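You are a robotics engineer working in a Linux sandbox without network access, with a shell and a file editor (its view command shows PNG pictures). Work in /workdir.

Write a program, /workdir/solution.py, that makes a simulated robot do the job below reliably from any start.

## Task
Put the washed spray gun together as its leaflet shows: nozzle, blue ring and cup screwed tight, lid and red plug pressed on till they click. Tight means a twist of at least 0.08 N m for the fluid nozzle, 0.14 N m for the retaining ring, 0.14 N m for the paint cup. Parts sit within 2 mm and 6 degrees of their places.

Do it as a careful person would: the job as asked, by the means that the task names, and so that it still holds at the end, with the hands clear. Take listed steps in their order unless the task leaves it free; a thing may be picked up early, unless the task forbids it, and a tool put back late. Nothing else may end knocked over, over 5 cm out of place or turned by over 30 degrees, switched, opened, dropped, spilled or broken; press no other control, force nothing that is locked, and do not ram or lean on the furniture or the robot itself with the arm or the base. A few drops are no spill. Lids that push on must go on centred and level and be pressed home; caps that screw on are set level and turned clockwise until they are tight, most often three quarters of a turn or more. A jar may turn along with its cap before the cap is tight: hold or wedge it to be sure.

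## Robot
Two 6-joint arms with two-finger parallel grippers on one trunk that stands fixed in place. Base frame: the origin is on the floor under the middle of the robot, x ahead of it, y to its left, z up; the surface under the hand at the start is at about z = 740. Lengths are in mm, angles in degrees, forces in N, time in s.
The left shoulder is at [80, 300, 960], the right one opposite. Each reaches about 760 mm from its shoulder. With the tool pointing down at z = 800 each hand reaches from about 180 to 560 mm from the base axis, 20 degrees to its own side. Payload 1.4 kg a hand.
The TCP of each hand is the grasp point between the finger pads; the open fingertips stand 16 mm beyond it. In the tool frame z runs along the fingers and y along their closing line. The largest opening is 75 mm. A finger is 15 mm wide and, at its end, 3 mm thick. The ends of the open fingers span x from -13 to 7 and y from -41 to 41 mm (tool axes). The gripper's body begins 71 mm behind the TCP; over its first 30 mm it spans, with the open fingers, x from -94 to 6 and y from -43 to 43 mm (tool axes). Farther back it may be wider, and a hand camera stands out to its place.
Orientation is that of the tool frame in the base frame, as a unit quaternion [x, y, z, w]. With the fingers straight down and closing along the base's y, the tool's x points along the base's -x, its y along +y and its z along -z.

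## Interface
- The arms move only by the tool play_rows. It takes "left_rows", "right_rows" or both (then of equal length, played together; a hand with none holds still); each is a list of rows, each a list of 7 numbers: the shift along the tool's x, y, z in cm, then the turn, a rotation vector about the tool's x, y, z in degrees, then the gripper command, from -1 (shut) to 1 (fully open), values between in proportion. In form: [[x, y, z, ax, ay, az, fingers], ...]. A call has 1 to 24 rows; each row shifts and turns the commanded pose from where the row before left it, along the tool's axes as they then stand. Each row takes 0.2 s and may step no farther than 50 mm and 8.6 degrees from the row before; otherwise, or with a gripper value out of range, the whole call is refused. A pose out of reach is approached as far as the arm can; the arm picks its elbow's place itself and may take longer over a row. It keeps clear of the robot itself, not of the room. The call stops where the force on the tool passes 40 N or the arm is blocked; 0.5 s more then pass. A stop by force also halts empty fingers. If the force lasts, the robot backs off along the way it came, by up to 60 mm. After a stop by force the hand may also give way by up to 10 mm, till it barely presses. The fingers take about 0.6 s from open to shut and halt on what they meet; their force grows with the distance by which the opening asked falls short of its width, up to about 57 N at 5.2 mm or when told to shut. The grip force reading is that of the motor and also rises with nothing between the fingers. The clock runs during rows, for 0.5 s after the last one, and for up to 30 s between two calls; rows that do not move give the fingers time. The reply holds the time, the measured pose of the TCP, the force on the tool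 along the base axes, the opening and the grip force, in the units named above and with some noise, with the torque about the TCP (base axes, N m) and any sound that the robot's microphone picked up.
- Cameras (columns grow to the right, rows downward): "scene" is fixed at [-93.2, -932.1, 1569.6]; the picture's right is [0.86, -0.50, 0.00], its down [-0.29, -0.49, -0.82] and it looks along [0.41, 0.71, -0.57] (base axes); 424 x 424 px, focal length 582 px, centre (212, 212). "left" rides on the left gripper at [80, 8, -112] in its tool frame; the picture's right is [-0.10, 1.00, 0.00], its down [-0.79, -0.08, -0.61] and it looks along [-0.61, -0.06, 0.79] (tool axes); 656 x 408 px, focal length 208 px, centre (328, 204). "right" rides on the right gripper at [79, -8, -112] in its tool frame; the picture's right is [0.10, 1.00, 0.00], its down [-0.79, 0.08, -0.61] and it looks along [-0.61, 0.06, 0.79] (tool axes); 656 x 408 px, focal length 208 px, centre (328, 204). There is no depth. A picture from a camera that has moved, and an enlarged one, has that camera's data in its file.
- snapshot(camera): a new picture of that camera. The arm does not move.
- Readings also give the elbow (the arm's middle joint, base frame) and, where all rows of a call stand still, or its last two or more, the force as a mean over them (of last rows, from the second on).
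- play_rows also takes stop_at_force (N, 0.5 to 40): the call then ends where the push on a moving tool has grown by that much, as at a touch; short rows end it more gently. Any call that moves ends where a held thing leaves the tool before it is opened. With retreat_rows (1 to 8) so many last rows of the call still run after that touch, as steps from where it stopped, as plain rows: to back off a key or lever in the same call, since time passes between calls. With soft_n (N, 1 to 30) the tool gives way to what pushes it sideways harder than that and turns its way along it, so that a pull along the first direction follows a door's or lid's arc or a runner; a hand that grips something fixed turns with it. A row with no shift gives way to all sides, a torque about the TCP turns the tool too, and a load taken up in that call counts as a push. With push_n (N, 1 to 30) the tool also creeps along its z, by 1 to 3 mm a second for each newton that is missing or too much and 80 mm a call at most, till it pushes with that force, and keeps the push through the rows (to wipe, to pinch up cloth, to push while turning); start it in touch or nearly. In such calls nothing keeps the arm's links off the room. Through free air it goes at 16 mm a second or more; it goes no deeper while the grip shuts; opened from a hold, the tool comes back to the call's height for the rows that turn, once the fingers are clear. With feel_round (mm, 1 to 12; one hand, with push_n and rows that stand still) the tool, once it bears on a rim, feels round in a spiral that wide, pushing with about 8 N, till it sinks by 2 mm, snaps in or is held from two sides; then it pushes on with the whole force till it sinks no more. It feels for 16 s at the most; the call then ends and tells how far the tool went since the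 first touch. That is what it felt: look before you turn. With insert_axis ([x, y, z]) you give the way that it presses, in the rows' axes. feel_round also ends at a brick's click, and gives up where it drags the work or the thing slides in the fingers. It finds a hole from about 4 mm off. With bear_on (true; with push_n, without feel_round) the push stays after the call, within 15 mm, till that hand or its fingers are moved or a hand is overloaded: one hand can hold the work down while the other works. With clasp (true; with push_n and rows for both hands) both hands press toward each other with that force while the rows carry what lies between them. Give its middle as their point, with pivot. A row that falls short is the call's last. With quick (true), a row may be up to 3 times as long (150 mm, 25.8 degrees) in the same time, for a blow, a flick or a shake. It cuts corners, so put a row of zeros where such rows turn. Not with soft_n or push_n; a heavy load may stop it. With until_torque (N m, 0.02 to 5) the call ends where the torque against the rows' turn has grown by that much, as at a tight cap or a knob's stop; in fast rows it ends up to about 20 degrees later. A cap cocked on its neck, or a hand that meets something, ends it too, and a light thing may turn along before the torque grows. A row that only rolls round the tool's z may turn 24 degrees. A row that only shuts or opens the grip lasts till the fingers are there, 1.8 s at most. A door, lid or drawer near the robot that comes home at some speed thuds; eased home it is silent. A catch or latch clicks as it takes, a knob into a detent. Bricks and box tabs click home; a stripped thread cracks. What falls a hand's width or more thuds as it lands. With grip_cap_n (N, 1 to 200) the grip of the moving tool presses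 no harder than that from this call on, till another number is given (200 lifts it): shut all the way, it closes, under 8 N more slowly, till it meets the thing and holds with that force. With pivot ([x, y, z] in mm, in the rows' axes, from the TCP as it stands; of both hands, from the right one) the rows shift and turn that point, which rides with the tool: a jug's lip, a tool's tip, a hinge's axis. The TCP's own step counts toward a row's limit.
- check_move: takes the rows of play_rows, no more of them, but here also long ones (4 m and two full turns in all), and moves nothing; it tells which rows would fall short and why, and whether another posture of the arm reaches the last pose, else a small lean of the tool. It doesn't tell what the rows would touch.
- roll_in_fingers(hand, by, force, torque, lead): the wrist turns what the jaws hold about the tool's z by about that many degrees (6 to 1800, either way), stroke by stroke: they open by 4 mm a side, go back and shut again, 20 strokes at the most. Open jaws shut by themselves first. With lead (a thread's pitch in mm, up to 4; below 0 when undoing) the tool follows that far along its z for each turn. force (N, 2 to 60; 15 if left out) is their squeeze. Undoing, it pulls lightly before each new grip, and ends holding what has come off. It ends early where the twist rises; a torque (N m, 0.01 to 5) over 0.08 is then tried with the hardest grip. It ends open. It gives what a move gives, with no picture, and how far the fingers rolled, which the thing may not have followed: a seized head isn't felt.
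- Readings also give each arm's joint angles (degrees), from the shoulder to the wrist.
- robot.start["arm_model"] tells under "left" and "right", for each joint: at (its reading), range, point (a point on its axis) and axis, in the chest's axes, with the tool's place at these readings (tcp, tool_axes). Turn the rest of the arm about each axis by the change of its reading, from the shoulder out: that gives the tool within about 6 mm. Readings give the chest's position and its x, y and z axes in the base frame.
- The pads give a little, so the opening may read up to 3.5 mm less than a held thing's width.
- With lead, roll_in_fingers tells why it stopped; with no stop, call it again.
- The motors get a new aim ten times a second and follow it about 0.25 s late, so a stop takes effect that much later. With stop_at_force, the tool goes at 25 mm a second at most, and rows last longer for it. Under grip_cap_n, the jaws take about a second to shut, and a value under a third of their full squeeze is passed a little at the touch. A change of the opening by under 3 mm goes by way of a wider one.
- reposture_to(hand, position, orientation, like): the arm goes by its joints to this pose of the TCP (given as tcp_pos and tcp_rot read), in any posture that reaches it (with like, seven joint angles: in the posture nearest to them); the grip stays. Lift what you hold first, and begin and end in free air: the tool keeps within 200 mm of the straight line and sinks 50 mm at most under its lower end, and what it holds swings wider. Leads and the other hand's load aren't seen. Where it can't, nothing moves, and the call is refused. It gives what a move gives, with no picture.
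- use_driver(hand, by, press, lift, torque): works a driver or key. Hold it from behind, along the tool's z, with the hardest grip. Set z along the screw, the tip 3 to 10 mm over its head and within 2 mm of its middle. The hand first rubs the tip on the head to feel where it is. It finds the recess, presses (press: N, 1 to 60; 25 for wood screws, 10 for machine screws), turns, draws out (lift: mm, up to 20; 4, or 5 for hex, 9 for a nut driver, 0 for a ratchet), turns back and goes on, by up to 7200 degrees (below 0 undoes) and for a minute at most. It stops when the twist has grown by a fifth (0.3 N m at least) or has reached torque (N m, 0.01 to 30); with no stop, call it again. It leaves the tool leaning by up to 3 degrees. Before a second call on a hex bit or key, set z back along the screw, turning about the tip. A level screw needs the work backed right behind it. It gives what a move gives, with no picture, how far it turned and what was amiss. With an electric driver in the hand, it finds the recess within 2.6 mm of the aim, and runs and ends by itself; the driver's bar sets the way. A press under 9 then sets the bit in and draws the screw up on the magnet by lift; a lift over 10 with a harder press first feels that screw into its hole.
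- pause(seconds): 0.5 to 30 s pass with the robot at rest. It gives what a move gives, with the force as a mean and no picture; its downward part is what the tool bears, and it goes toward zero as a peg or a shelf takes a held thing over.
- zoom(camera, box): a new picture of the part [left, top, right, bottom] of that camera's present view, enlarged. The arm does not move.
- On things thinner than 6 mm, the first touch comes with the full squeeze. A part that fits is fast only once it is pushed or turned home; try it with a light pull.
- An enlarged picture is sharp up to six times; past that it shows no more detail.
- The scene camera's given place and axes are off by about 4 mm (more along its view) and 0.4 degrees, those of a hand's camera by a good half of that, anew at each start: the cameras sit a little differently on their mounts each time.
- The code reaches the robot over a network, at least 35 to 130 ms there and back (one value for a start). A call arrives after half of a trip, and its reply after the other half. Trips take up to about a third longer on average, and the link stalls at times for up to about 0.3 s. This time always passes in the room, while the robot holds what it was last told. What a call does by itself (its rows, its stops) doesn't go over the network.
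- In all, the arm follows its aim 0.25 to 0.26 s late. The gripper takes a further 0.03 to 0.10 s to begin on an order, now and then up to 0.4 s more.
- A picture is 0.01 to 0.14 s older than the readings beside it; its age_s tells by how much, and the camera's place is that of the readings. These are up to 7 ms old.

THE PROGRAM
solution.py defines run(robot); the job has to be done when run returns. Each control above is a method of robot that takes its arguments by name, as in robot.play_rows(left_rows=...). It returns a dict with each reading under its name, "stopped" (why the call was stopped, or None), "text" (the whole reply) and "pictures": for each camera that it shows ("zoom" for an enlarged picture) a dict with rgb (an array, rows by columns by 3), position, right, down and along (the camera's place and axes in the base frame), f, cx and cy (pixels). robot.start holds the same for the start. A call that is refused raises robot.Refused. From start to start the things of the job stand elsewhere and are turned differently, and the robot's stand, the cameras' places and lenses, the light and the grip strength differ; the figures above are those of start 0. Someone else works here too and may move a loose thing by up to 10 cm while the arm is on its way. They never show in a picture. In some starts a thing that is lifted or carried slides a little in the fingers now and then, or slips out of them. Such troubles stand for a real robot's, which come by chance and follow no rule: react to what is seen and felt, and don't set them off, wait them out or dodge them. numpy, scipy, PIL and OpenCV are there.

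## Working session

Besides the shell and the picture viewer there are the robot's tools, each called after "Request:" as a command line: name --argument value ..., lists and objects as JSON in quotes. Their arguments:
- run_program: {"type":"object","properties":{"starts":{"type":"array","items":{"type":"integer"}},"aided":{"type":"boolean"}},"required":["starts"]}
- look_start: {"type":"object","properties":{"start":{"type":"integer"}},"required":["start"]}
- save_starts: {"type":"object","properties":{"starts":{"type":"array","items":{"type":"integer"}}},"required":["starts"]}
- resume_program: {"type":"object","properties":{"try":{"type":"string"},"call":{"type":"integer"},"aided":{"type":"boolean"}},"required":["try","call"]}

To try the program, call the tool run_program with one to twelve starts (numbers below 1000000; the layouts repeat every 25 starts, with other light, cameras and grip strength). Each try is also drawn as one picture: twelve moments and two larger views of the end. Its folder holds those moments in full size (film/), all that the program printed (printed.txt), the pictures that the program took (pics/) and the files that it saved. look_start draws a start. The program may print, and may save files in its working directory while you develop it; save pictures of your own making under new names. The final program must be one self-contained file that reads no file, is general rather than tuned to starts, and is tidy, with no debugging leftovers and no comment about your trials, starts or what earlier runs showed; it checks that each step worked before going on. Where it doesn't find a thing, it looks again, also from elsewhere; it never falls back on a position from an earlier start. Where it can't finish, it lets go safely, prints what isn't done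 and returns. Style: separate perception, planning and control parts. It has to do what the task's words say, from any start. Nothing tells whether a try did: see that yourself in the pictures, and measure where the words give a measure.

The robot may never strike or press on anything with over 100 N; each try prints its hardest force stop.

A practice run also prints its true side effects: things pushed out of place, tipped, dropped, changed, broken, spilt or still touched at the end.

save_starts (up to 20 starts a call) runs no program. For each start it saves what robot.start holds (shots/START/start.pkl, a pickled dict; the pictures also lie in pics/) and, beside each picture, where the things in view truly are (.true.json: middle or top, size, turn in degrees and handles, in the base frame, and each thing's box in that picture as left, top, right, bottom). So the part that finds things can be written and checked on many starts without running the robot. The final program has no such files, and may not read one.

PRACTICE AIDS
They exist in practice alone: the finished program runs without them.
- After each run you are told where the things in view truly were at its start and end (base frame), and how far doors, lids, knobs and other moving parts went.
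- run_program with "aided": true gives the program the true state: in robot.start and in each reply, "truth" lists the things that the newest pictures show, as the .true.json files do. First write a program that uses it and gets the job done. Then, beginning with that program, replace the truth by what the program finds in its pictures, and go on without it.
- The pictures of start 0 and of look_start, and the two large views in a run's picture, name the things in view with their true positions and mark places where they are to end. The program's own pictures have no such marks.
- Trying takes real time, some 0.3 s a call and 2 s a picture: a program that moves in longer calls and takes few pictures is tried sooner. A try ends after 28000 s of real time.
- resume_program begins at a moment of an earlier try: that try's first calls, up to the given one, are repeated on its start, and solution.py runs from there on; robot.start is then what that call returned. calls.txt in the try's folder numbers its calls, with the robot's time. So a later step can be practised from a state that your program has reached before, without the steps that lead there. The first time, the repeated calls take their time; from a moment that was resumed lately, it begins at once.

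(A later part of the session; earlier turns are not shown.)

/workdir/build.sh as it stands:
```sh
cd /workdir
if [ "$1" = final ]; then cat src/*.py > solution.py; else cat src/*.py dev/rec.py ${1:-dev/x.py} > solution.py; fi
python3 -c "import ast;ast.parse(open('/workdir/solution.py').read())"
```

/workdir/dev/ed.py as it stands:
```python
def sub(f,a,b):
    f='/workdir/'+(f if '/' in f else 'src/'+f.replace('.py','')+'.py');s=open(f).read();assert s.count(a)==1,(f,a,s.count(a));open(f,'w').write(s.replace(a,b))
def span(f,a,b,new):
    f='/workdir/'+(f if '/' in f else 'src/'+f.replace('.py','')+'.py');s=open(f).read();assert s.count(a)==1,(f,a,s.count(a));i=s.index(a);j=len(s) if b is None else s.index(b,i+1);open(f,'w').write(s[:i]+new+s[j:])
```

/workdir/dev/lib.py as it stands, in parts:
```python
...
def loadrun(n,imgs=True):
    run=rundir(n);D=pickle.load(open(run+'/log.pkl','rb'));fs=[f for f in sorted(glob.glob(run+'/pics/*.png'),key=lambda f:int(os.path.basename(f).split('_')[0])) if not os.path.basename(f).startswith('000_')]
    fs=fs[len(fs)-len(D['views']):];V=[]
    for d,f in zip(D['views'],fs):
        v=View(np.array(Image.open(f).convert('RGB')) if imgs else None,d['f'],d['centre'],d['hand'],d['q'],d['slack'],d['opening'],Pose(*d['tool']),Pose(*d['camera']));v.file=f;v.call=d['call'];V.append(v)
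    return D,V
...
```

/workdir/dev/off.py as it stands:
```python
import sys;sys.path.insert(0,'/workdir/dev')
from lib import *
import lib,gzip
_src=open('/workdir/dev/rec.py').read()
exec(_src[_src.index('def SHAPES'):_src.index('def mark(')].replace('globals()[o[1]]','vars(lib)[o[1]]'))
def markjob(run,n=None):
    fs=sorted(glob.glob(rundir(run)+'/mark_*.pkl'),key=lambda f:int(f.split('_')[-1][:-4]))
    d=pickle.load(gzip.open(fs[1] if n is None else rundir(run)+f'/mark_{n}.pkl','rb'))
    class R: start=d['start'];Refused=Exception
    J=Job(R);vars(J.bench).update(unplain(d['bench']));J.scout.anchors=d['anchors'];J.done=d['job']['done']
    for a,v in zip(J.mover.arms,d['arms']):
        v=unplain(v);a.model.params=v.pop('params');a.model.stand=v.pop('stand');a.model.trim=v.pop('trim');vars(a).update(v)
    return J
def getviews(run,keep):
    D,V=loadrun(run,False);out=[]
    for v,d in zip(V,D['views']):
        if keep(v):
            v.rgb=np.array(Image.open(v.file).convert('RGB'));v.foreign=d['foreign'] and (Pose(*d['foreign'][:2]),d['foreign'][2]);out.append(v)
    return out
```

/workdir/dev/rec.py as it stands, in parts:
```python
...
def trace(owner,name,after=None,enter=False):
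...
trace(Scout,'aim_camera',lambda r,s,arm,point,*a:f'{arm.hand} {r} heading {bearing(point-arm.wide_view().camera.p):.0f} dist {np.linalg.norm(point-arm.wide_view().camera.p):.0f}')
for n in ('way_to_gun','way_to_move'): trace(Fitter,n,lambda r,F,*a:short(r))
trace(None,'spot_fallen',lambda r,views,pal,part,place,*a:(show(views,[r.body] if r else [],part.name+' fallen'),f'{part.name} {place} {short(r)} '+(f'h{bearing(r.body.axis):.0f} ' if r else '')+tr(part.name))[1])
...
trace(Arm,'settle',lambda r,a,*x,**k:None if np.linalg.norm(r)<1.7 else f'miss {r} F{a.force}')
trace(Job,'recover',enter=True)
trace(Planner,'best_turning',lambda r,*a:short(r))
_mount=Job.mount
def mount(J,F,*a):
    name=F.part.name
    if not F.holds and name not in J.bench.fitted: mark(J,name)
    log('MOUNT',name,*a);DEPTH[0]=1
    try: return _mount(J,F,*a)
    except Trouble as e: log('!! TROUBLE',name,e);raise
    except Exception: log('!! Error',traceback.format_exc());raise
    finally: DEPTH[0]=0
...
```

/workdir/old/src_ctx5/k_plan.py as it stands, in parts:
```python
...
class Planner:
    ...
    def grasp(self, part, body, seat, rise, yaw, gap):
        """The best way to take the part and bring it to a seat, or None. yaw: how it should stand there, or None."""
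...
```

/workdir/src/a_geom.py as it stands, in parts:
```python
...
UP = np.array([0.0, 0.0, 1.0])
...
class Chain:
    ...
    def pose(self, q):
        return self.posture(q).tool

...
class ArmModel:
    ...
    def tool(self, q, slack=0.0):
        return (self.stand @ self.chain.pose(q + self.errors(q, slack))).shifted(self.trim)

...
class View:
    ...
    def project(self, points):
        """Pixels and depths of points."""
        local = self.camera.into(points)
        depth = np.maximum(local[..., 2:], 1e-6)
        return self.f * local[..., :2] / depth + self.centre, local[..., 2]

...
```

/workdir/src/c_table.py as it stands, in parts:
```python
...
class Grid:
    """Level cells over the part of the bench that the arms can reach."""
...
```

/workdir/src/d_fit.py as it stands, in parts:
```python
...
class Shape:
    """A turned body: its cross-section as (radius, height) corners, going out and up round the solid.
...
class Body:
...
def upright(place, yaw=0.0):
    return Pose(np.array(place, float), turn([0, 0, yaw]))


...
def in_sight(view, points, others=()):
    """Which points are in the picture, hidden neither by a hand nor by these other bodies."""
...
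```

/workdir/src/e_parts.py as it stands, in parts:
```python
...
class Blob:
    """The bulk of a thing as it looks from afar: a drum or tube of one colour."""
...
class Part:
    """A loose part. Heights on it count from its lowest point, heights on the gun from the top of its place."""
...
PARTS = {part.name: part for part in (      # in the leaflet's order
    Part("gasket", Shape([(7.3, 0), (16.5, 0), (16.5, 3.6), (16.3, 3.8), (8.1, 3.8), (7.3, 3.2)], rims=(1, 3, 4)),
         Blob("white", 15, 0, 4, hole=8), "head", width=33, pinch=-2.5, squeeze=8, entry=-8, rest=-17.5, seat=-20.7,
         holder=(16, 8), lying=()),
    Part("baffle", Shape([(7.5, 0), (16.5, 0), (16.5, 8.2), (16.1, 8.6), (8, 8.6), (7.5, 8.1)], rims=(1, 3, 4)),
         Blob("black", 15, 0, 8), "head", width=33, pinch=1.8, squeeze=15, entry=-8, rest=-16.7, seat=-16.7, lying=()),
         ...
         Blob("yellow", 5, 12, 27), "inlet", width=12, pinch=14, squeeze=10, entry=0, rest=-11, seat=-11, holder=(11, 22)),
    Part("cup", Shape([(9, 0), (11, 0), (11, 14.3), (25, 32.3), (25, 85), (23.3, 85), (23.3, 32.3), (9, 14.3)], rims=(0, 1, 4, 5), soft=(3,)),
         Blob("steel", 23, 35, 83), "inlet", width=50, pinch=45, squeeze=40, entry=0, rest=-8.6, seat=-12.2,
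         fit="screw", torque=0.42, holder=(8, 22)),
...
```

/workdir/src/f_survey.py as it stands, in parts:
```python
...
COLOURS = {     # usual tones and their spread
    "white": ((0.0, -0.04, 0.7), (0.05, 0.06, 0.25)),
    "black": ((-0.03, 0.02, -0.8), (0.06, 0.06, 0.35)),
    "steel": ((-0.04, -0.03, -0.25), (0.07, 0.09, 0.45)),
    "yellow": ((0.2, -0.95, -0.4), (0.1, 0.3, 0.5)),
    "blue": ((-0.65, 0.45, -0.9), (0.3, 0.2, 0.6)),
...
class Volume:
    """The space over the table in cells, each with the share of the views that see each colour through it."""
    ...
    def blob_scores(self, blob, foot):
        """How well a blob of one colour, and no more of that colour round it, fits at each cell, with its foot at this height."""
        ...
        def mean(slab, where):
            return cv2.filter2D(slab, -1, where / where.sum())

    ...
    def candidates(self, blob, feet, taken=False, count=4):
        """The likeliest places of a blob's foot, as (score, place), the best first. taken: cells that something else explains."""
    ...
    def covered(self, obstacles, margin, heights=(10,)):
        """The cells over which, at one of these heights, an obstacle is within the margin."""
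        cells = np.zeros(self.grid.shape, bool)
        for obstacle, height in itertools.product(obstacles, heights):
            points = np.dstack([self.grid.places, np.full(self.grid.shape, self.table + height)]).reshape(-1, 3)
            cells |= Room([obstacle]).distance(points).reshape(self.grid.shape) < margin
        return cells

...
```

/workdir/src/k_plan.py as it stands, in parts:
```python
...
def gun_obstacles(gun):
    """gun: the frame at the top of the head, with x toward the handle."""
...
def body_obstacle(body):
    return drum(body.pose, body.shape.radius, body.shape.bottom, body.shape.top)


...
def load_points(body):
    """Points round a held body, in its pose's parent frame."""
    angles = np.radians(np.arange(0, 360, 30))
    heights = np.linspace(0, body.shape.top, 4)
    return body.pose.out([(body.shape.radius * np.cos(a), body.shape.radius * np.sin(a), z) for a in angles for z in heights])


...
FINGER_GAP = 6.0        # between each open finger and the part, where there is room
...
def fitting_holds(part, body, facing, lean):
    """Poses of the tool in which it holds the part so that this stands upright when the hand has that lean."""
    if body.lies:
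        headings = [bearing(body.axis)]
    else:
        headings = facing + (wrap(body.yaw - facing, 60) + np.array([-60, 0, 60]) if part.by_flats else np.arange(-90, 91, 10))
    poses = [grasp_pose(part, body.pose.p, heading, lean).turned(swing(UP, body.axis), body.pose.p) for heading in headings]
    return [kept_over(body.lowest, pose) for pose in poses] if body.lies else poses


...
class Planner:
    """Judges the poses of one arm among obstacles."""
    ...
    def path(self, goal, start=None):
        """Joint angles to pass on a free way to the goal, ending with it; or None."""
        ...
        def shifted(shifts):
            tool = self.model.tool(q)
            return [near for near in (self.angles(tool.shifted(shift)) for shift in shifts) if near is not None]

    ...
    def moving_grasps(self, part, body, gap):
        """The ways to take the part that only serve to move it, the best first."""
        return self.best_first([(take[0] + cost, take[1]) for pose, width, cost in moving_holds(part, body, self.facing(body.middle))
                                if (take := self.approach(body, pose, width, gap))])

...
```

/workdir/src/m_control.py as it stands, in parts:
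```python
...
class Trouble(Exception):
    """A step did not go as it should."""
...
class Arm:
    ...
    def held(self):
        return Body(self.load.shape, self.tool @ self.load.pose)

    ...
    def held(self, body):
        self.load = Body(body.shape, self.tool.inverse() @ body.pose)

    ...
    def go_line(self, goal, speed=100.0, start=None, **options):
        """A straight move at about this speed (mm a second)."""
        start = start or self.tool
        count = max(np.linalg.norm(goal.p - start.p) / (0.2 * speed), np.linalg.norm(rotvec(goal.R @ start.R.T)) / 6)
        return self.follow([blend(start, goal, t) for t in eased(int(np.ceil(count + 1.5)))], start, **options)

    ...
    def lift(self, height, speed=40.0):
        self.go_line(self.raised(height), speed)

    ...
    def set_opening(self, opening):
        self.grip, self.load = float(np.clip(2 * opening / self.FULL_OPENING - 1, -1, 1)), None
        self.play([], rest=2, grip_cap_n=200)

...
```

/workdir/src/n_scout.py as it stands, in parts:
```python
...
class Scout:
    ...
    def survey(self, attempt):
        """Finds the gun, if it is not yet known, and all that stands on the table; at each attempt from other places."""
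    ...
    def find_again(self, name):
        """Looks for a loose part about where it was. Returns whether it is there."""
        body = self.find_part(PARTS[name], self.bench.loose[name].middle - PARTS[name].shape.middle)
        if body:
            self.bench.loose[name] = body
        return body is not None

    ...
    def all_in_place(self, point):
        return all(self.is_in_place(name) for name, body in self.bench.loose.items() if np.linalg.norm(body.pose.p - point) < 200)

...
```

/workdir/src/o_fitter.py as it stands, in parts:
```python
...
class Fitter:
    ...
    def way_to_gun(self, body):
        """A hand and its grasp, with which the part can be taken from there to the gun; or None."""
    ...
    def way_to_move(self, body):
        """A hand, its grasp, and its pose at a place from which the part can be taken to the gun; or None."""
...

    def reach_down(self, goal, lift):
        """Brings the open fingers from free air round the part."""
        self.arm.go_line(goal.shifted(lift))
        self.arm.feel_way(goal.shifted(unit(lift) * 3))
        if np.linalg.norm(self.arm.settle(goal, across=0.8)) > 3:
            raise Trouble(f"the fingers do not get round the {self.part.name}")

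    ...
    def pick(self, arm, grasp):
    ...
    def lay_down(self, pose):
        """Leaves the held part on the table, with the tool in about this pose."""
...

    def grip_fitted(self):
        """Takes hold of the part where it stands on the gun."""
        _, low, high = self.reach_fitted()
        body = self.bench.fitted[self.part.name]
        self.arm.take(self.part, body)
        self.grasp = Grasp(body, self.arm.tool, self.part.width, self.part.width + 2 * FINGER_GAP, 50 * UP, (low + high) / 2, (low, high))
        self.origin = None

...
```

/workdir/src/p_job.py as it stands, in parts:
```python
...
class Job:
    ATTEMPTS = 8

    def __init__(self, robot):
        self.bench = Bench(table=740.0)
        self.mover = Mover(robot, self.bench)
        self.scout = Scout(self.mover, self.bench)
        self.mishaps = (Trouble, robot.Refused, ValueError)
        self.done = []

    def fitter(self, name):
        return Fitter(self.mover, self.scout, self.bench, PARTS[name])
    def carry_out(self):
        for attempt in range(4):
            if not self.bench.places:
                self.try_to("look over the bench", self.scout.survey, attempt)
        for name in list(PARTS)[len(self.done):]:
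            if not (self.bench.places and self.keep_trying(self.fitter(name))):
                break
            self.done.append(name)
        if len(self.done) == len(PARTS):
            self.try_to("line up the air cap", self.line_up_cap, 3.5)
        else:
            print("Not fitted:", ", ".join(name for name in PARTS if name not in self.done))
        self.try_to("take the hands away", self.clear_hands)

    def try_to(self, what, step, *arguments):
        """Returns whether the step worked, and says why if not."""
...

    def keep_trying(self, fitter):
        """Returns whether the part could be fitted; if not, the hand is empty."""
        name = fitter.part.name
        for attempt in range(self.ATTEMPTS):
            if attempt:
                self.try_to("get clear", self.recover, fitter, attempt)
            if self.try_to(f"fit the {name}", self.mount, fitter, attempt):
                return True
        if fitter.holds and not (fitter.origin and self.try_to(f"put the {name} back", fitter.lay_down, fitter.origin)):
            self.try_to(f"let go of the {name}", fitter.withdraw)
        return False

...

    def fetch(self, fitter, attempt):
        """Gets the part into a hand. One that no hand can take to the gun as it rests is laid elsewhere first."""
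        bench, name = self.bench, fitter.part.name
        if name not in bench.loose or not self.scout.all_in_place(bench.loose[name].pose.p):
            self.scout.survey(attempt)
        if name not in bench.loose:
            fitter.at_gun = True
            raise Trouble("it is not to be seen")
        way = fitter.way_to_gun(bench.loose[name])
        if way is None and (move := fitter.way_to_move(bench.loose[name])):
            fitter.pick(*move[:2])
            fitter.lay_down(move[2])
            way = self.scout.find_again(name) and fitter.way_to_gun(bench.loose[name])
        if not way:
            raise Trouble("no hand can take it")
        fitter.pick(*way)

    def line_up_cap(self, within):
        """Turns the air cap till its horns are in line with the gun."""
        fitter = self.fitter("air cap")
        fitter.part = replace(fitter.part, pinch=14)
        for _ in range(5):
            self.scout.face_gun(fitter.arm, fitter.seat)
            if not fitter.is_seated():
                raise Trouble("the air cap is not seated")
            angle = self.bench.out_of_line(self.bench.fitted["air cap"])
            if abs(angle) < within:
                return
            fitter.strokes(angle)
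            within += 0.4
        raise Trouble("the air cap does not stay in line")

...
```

```bash
cd /workdir && cat > /tmp/e.py <<'E'
import sys;sys.path.insert(0,'/workdir/dev')
from ed import *
sub('k_plan','np.arange(-90, 91, 10))','np.arange(-110, 111, 10))')
sub('o_fitter','''    def reach_down(self, goal, lift):''','''    def bars(self, name):
        """Whether this part, once it is on the gun, will leave the hands too little room to take that loose one."""
        bench, shape, body = self.bench, self.part.shape, self.bench.loose[name]
        if name == self.part.name or self.part.seat + shape.top < self.hover + 10 or np.hypot(*(body.middle - self.seat)[:2]) > 150:
            return False
        obstacles = bench.obstacles(name) + [replace(body_obstacle(Body(shape, upright(self.seat))), pad=8.0)]
        return not any(any(Planner(arm, obstacles).moving_grasps(PARTS[name], body, FINGER_GAP)) for arm in self.mover.arms)

    def move_aside(self):
        """Lays the loose part where it can be taken to the gun from."""
        move = self.way_to_move(self.bench.loose[self.part.name])
        if move is None:
            raise Trouble("no hand can take it")
        self.pick(*move[:2])
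        self.lay_down(move[2])
        if not self.scout.find_again(self.part.name):
            raise Trouble("it is not where it was laid")

    def reach_down(self, goal, lift):''')
sub('o_fitter','''    def grip_fitted(self):''','''    def abandon(self):
        """Lowers the held part onto whatever is below it, and lets go."""
        arm = self.arm
        for _ in range(3):
            arm.go_line(arm.tool.shifted(UP * (self.bench.table - arm.held.lowest)), 25, free=False, stop_at_force=8)
        arm.set_opening(self.grasp.opening)
        arm.lift(40)

    def grip_fitted(self):''')
span('p_job','        for name in list(PARTS)[len(self.done):]:','        if len(self.done) == len(PARTS):','''        for name in list(PARTS)[len(self.done):] if self.bench.places else ():
            fitter = self.fitter(name)
            for other in list(filter(fitter.bars, self.bench.loose)):
                self.keep_trying("move", self.make_way, self.fitter(other), 3)
            if not self.keep_trying("fit", self.mount, fitter, 8):
                break
            self.done.append(name)
''')
sub('p_job','''    ATTEMPTS = 8

''','')
span('p_job','    def keep_trying(','    def mount(','''    def keep_trying(self, verb, step, fitter, attempts):
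        """Returns whether the step could be done with the fitter's part; if not, the hand is empty."""
        name = fitter.part.name
        for attempt in range(attempts):
            if attempt:
                self.try_to("get clear", self.recover, fitter, attempt)
            if self.try_to(f"{verb} the {name}", step, fitter, attempt):
                return True
        if fitter.holds and not (fitter.origin and self.try_to(f"put the {name} back", fitter.lay_down, fitter.origin)):
            self.try_to(f"set the {name} down", fitter.abandon)
        return False

    def make_way(self, fitter, attempt):
        self.locate(fitter, attempt)
        fitter.move_aside()

''')
span('p_job','    def fetch(','    def line_up_cap','''    def locate(self, fitter, attempt):
        """Sees to it that a loose part and those near it are where the bench has them."""
        bench, name = self.bench, fitter.part.name
        if name not in bench.loose or not self.scout.all_in_place(bench.loose[name].pose.p):
            self.scout.survey(attempt)
        if name not in bench.loose:
            fitter.at_gun = True
            raise Trouble("it is not to be seen")

    def fetch(self, fitter, attempt):
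        """Gets the part into a hand. One that no hand can take to the gun as it rests is laid elsewhere first."""
        self.locate(fitter, attempt)
        way = fitter.way_to_gun(self.bench.loose[fitter.part.name])
        if way is None:
            fitter.move_aside()
            way = fitter.way_to_gun(self.bench.loose[fitter.part.name])
        if way is None:
            raise Trouble("no hand can take it to the gun")
        fitter.pick(*way)

''')
sub('dev/rec.py',"for n in ('way_to_gun','way_to_move'):","for n in ('way_to_gun','way_to_move'):")
sub('dev/rec.py',"trace(Job,'recover',enter=True)","trace(Job,'recover',enter=True);trace(Job,'make_way',enter=True);trace(Fitter,'abandon',enter=True)")
E
python3 /tmp/e.py && cat > /tmp/a.py <<'E'
import sys;sys.path.insert(0,'/workdir/dev')
from off import *
J=markjob('42_18');B=J.bench
V=getviews('42_18',lambda v:v.call<60 and v.f<260);print(len(V),[v.call for v in V])
D,_=loadrun('42_18',False)
vol=Volume(V,B.palettes,B.table,[*COLOURS,'table'],Grid(3),111)
cup=PARTS['cup']
for c in vol.candidates(cup.blob,cup.blob_feet,count=8): print(c)
ims=[]
for col in ('steel','table'):
    ims.append(np.hstack([vol.shares[col][k][::-1,::-1] for k in (1,14,22)]))
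ims.append(np.hstack([np.clip(vol.blob_scores(cup.blob,8)*2,0,1)[::-1,::-1],np.clip(vol.seen[1]/10,0,1)[::-1,::-1],np.clip(vol.seen[22]/10,0,1)[::-1,::-1]]))
Image.fromarray(cv2.resize(np.uint8(np.vstack(ims)*255),None,fx=1.8,fy=1.8)).save('/tmp/m.png')
E
python3 /tmp/a.py
```

```text
24 [3, 5, 7, 9, 11, 13, 15, 17, 19, 21, 23, 25, 29, 31, 33, 35, 37, 39, 41, 43, 45, 47, 49, 51]
(0.30979108810424805, array([ 327.02, -300.15,  702.03]))
(0.18969865143299103, array([393.84, 100.78, 702.03]))
(0.17384611070156097, array([456.42, 326.73, 702.03]))
(0.1478862762451172, array([794.8 , 377.27, 736.03]))
(0.14410996437072754, array([760.59, 376.99, 702.03]))
(0.13472211360931396, array([795.15, 243.69, 702.03]))
(0.12279388308525085, array([ 450.4 , -179.36,  702.03]))
(0.11935514211654663, array([471.82, -85.98, 744.03]))
```

View /tmp/m.png

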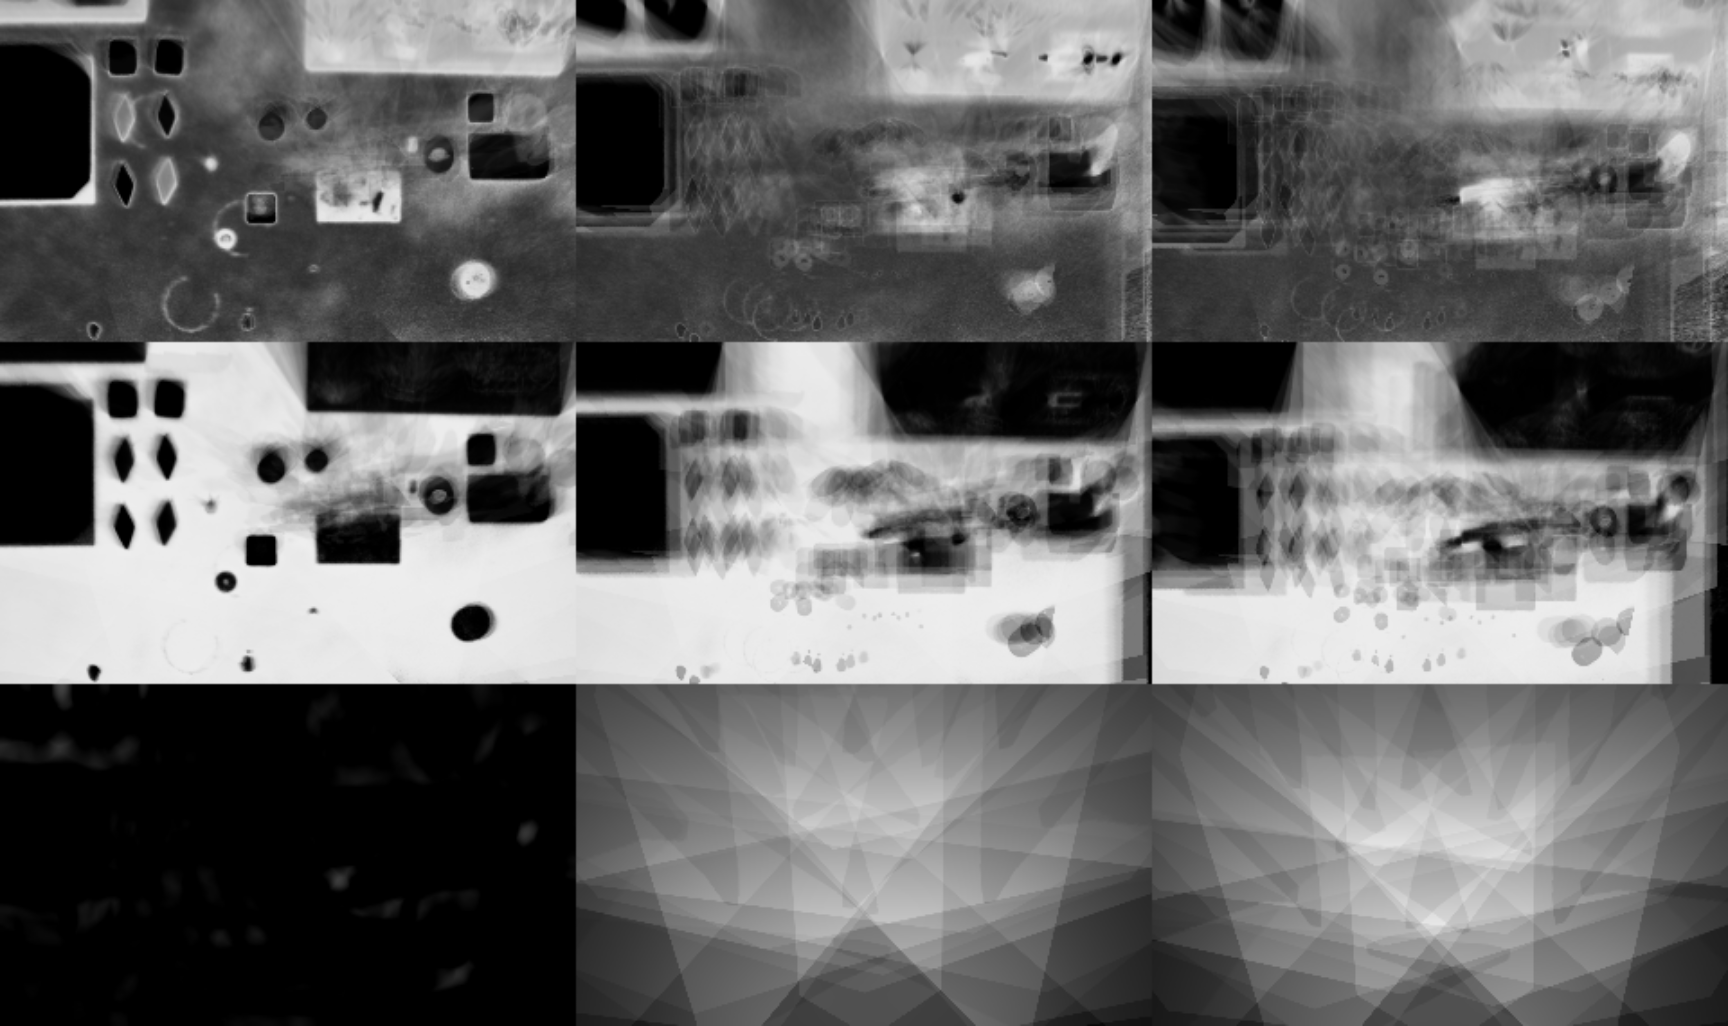

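```bash
cd /workdir && cat > /tmp/a.py <<'E'
import sys;sys.path.insert(0,'/workdir/dev')
from off import *
rows=[]
for run,p in (('42_18',(532,-388,744)),('42_15',(529,-390,744)),('42_12',(535,-290,748)),('42_13',(535,-290,748))):
    V=getviews(run,lambda v:v.call<56 and v.f<260)
    b=Body(PARTS['cup'].shape,upright(p));ims=[]
    for v in V:
        if in_sight(v,load_points(b)).mean()>.7:
            c,d=v.project(b.middle);r=80*v.f/d;s=90/r
            ims.append((d,cv2.warpAffine(v.rgb,np.array([[-s,0,90+s*c[0]],[0,-s,90+s*c[1]]]),(180,180),flags=cv2.INTER_CUBIC)))
    print(len(ims),[int(d) for d,_ in ims]);ims=[i for d,i in sorted(ims,key=lambda a:a[0])][:9]
    rows.append(np.hstack(ims+[np.zeros((180,180,3),np.uint8)]*(9-len(ims))))
Image.fromarray(np.vstack(rows)).save('/tmp/m.png')
E
python3 /tmp/a.py
```

```text
12 [490, 442, 437, 642, 508, 789, 327, 361, 280, 245, 233, 487]
12 [489, 446, 440, 635, 512, 785, 338, 369, 285, 253, 241, 482]
15 [472, 617, 447, 424, 556, 334, 483, 712, 358, 443, 312, 268, 254, 252, 440]
14 [482, 438, 425, 573, 334, 487, 710, 359, 448, 306, 265, 252, 263, 433]
```

View /tmp/m.png

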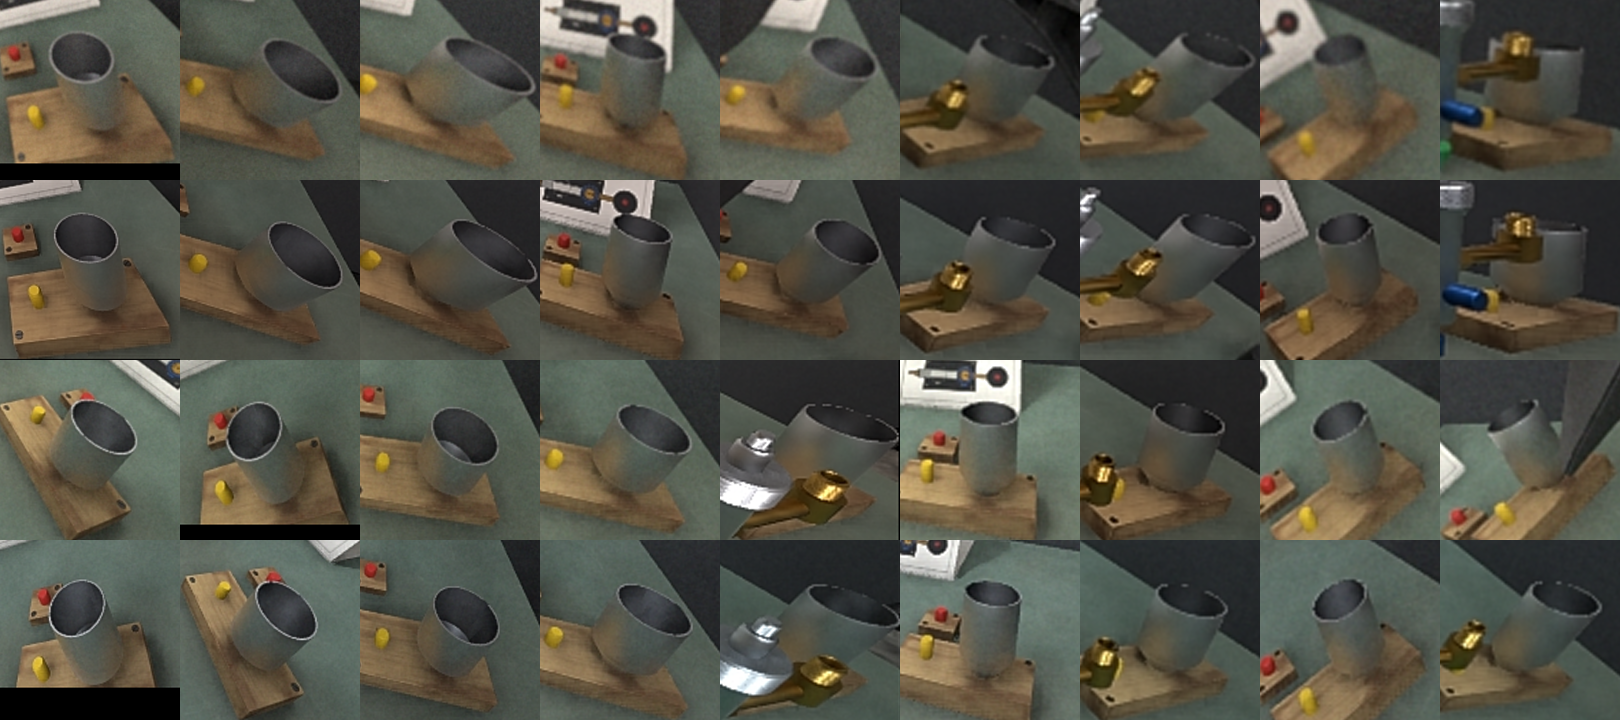

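```bash
cd /workdir && cat > /tmp/a.py <<'E'
import sys;sys.path.insert(0,'/workdir/dev')
from off import *
COLOURS['dark']=((-0.04,0.0,-0.6),(0.06,0.07,0.45))
for run in ['42_18','42_15','42_12','42_13','42_14','42_16','42_17','40_50','40_51','40_52','40_55','40_56','40_57','40_58','40_59','40_60','40_61']:
    J=markjob(run);B=J.bench
    V=getviews(run,lambda v:v.call<56 and v.f<260)
    vol=Volume(V,B.palettes,B.table,['black','steel','dark','table'],Grid(3),111)
    T=B.places['inlet'].pose.p+[60,-145,0]
    fixed=vol.covered(gun_obstacles(B.gun),8)|vol.covered(B.boards,12,range(10,300,20))|(vol.seen[1]<.5)
    out=[]
    for blob in (PARTS['cup'].blob,Blob('black',21,82,86),Blob('steel',21,82,86),Blob('dark',21,82,86)):
        cs=vol.candidates(blob,[8,0],fixed,5)
        hit=[c for c in cs if np.hypot(*(c[1]-T)[:2])<16];miss=[c for c in cs if np.hypot(*(c[1]-T)[:2])>40]
        out.append('%.2f/%.2f e%2.0f z%d'%(hit[0][0],miss[0][0],np.hypot(*(hit[0][1]-T)[:2]),hit[0][1][2]-B.table+.5) if hit else ' -- /%.2f       '%miss[0][0])
    print(run,' | '.join(out))
E
python3 /tmp/a.py
```

```text
42_18  -- /0.11        | 0.37/0.18 e 3 z8 | 0.16/0.12 e 3 z8 | 0.27/0.17 e 3 z8
42_15 0.13/0.10 e14 z8 | 0.40/0.16 e 1 z8 | 0.20/0.15 e 1 z8 | 0.31/0.15 e 1 z8
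42_12  -- /0.09        | 0.43/0.14 e 5 z8 | 0.21/0.11 e 4 z8 | 0.35/0.14 e 5 z8
42_13 0.17/0.09 e13 z8 | 0.42/0.17 e 4 z8 | 0.23/0.13 e 2 z8 | 0.36/0.14 e 3 z8
42_14  -- /0.07        | 0.39/0.17 e 4 z8 | 0.17/0.11 e 2 z8 | 0.29/0.16 e 3 z8
42_16  -- /0.09        | 0.40/0.14 e 2 z8 | 0.20/0.11 e 3 z8 | 0.31/0.13 e 3 z8
42_17 0.17/0.09 e14 z8 | 0.42/0.14 e 4 z8 | 0.24/0.13 e 2 z8 | 0.35/0.12 e 4 z8
40_50 0.15/0.10 e15 z8 | 0.41/0.19 e 4 z8 | 0.21/0.12 e 3 z8 | 0.33/0.17 e 3 z8
40_51 0.11/0.12 e16 z8 | 0.40/0.15 e 3 z8 | 0.20/0.14 e 3 z8 | 0.31/0.14 e 3 z8
40_52  -- /0.09        | 0.43/0.16 e 4 z8 | 0.25/0.10 e 4 z8 | 0.36/0.15 e 4 z8
40_55 0.17/0.13 e13 z8 | 0.44/0.15 e 3 z8 | 0.24/0.10 e 2 z8 | 0.37/0.10 e 2 z8
40_56 0.17/0.09 e13 z8 | 0.43/0.21 e 4 z8 | 0.24/0.11 e 2 z8 | 0.36/0.15 e 3 z8
40_57  -- /0.09        | 0.42/0.16 e 3 z8 | 0.21/0.12 e 2 z8 | 0.33/0.15 e 3 z8
40_58  -- /0.10        | 0.40/0.14 e 4 z8 | 0.23/0.11 e 5 z8 | 0.34/0.11 e 4 z8
40_59  -- /0.09        | 0.42/0.13 e 3 z8 | 0.20/0.13 e 3 z8 | 0.33/0.13 e 3 z8
40_60 0.17/0.10 e12 z8 | 0.42/0.16 e 2 z8 | 0.26/0.14 e 2 z8 | 0.36/0.17 e 2 z8
40_61 0.16/0.11 e16 z8 | 0.42/0.16 e 5 z8 | 0.22/0.11 e 4 z8 | 0.34/0.14 e 4 z8
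```

```bash
cd /workdir && grep -l "EVENT slip" runs/*/log.txt; for f in $(grep -l "EVENT slip" runs/*/log.txt); do echo == $f; grep -B6 -A6 "EVENT slip" $f | cut -c1-200; done; cat dev/xtip.py; df -h /workdir | tail -1; du -sh runs
```

```text
runs/034_start11/log.txt
runs/035_start10/log.txt
runs/041_start77/log.txt
== runs/034_start11/log.txt
 179   spot_part: nozzle left guess [427.46  89.37 734.94] -> [-0.05  1.05  0.31] y29 s0.79 n356 c0.72 TRUE 437 90 740 y-121 t0
 179  choose_grasp: True left Grasp(take -31 lean 35 open 31.0 lift [ 0.   0.  44.9] put -41 span [-81.45  -1.45])
 179  pick
 182   spot_part: nozzle left guess [427.41  90.42 735.25] -> [ 0.18  0.38 -0.39] y30 s0.79 n369 c0.77 TRUE 437 90 740 y-121 t0
 187   spot_part: nozzle left guess [427.59  90.8  734.87] -> [-0.01 -0.39 -0.29] y30 s0.77 n362 c0.77 TRUE 437 90 740 y-121 t0
 188   take: op18.2 F[-0.4 -0.7 -0.2]
 190   EVENT slip ['TRUE 430 75 733 y55 t124']
 190      >> stopped in row 6 (left hand): the held thing left the tool
 190   !! pick the part slipped out of the fingers
 190  !! TROUBLE nozzle the part slipped out of the fingers
 191 == mark nozzle call 191 t 315.7 cpu 98
 191 MOUNT nozzle 1
 191  survey 1
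== runs/035_start10/log.txt
 218   stroke: asked -120 turned -120 False end F[-4.8, -5.3, -1.6] T0.08 op17.9 TRUE 475 -60 915 y-70 t0
 222   stroke: asked -120 turned -121 False end F[-5.6, -6.0, -1.0] T0.08 op17.9 TRUE 475 -60 915 y170 t0
 226   stroke: asked -120 turned -120 False end F[5.1, 4.7, 2.1] T0.03 op17.9 TRUE 475 -60 915 y50 t0
 230   stroke: asked -120 turned -120 False end F[-3.4, -4.3, 0.5] T0.04 op17.9 TRUE 475 -60 914 y-70 t0
 236   stroke: asked -120 turned -120 False end F[-5.2, -6.0, 0.2] T0.09 op17.9 TRUE 475 -60 914 y170 t0
 240   stroke: asked -120 turned -120 False end F[-6.9, -5.8, -0.1] T0.04 op17.9 TRUE 475 -60 914 y50 t0
 241   EVENT slip ['TRUE 475 -60 914 y50 t0']
 241      >> stopped in row 4 (right hand): the held thing left the tool
 245   stroke: asked -120 turned -119 False end F[-4.2, -4.6, -0.3] T0.04 op17.9 TRUE 475 -60 913 y-69 t0
 248      >> stopped in row 13 (right hand): the torque grew by the amount asked
 249   stroke: asked -120 turned -63 True end F[1.0, 0.9, -0.6] T0.0 op18.2 TRUE 475 -60 913 y-131 t0
 252      >> stopped in row 3 (right hand): the torque grew by the amount asked
 253   stroke: asked -118 turned -0 True end F[-4.2, -1.9, -3.2] T0.04 op18.2 TRUE 475 -60 913 y-131 t0
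== runs/041_start77/log.txt
 486  pick left Grasp(ring[606.5   80.08 733.92] y-0.0 t0.0 take -32 lean 40 open 56.0 lift [ 0.  0. 45.] put -41 span [-81.  -1.])
 489   spot_part: ring left guess [606.5   80.08 733.92] -> [-0.4   2.26  0.42] y0 s0.74 n405 c0.90 TRUE 611 81 740 y167 t0
 495   spot_part: ring left guess [606.09  82.33 734.34] -> [0.68 0.36 0.77] y0 s0.84 n398 c0.90 TRUE 611 81 740 y167 t0
 505   take: op42.1 F[-0.5  0.6 -0.1]
 507  pick: None [ 136.97  140.74 -119.98] tilt [-0.01 -0.04] F[ 7.3 -1.5 -1.8] T0.01 op35.2 TRUE 575 17 737 y142 t138
 507  bring
 508   EVENT slip ['TRUE 566 0 740 y139 t180']
 508      >> stopped in row 1 (left hand): the held thing left the tool
 508   !! bring the part slipped out of the fingers
 508  !! TROUBLE ring the part slipped out of the fingers
 508 recover _ 1
 511 == mark ring call 511 t 773.8 cpu 74
 511 MOUNT ring 1
RESUME=None
def tip(J,name,heading,angle=75,height=35,shift=(0,0)):
    F=J.fitter(name);b=J.bench
    if name not in b.loose or not J.scout.is_in_place(name): log('not there',name);return
    way=F.way_to_gun(b.loose[name])
    if not way: log('no grasp',name);return
    F.pick(*way);a=F.arm;held=a.held;P=J.mover.planner(a)
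    for ang,dh,up in itertools.product((angle,60),(0,30,-30,60,-60,90,-90,180),(0,20,40)):
        pose=a.tool.turned(np.cross(UP,level_way(heading+dh))*ang,held.middle)
        pose=pose.shifted(np.array([*shift,b.table+held.shape.reach+height+up-held.middle[2]]))
        q=P.angles(pose)
        if q is not None and P.clearance(q)>5 and P.path(q): break
    else: log('no tip',name);F.lay_down(F.origin);return
    J.mover.travel(a,q);b.unknown.append(Body(held.shape,upright([*a.held.middle[:2],b.table])));a.set_opening(F.part.width+20);a.play([],rest=8);a.lift(40);a.picture();log('TIPPED',name,heading+dh,ang,tr(name))
    J.mover.rest(a)
_carry=Job.carry_out
def carry(J):
    J.scout.survey(0);s=int(abs(J.bench.loose['lid'].pose.p[0]*100))
    rng=np.random.default_rng(s)
    for name,shift in (('nozzle',(0,0)),('air cap',(0,0)),('ring',(0,0)),('plug',(-10,60)),('filter',(-5,55)),('cup',(-70,-60))):
        if rng.uniform()<0.2: continue
        try: tip(J,name,rng.uniform(0,360),shift=shift,height=2+18*(name in('plug','filter','cup')))
        except Trouble as e: log('!! tip',name,e);J.clear_hands()
    J.bench.loose={}
    _carry(J)
Job.carry_out=carry
/dev/vda        252G  5.2G   76G   7% /
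3.7G	runs
```

```bash
cd /workdir && python3 - <<'E'
import sys;sys.path.insert(0,'/workdir/dev')
from ed import *
sub('e_parts','''Blob("steel", 23, 35, 83), "inlet",''','''Blob("black", 21, 82, 86), "inlet",''')
sub('e_parts','''    Part("cup", Shape(''','''    # The outside of the cup mirrors what is round it, so its blob is its dark mouth.
    Part("cup", Shape(''')
E
sh build.sh
```

```text
(no output)
```

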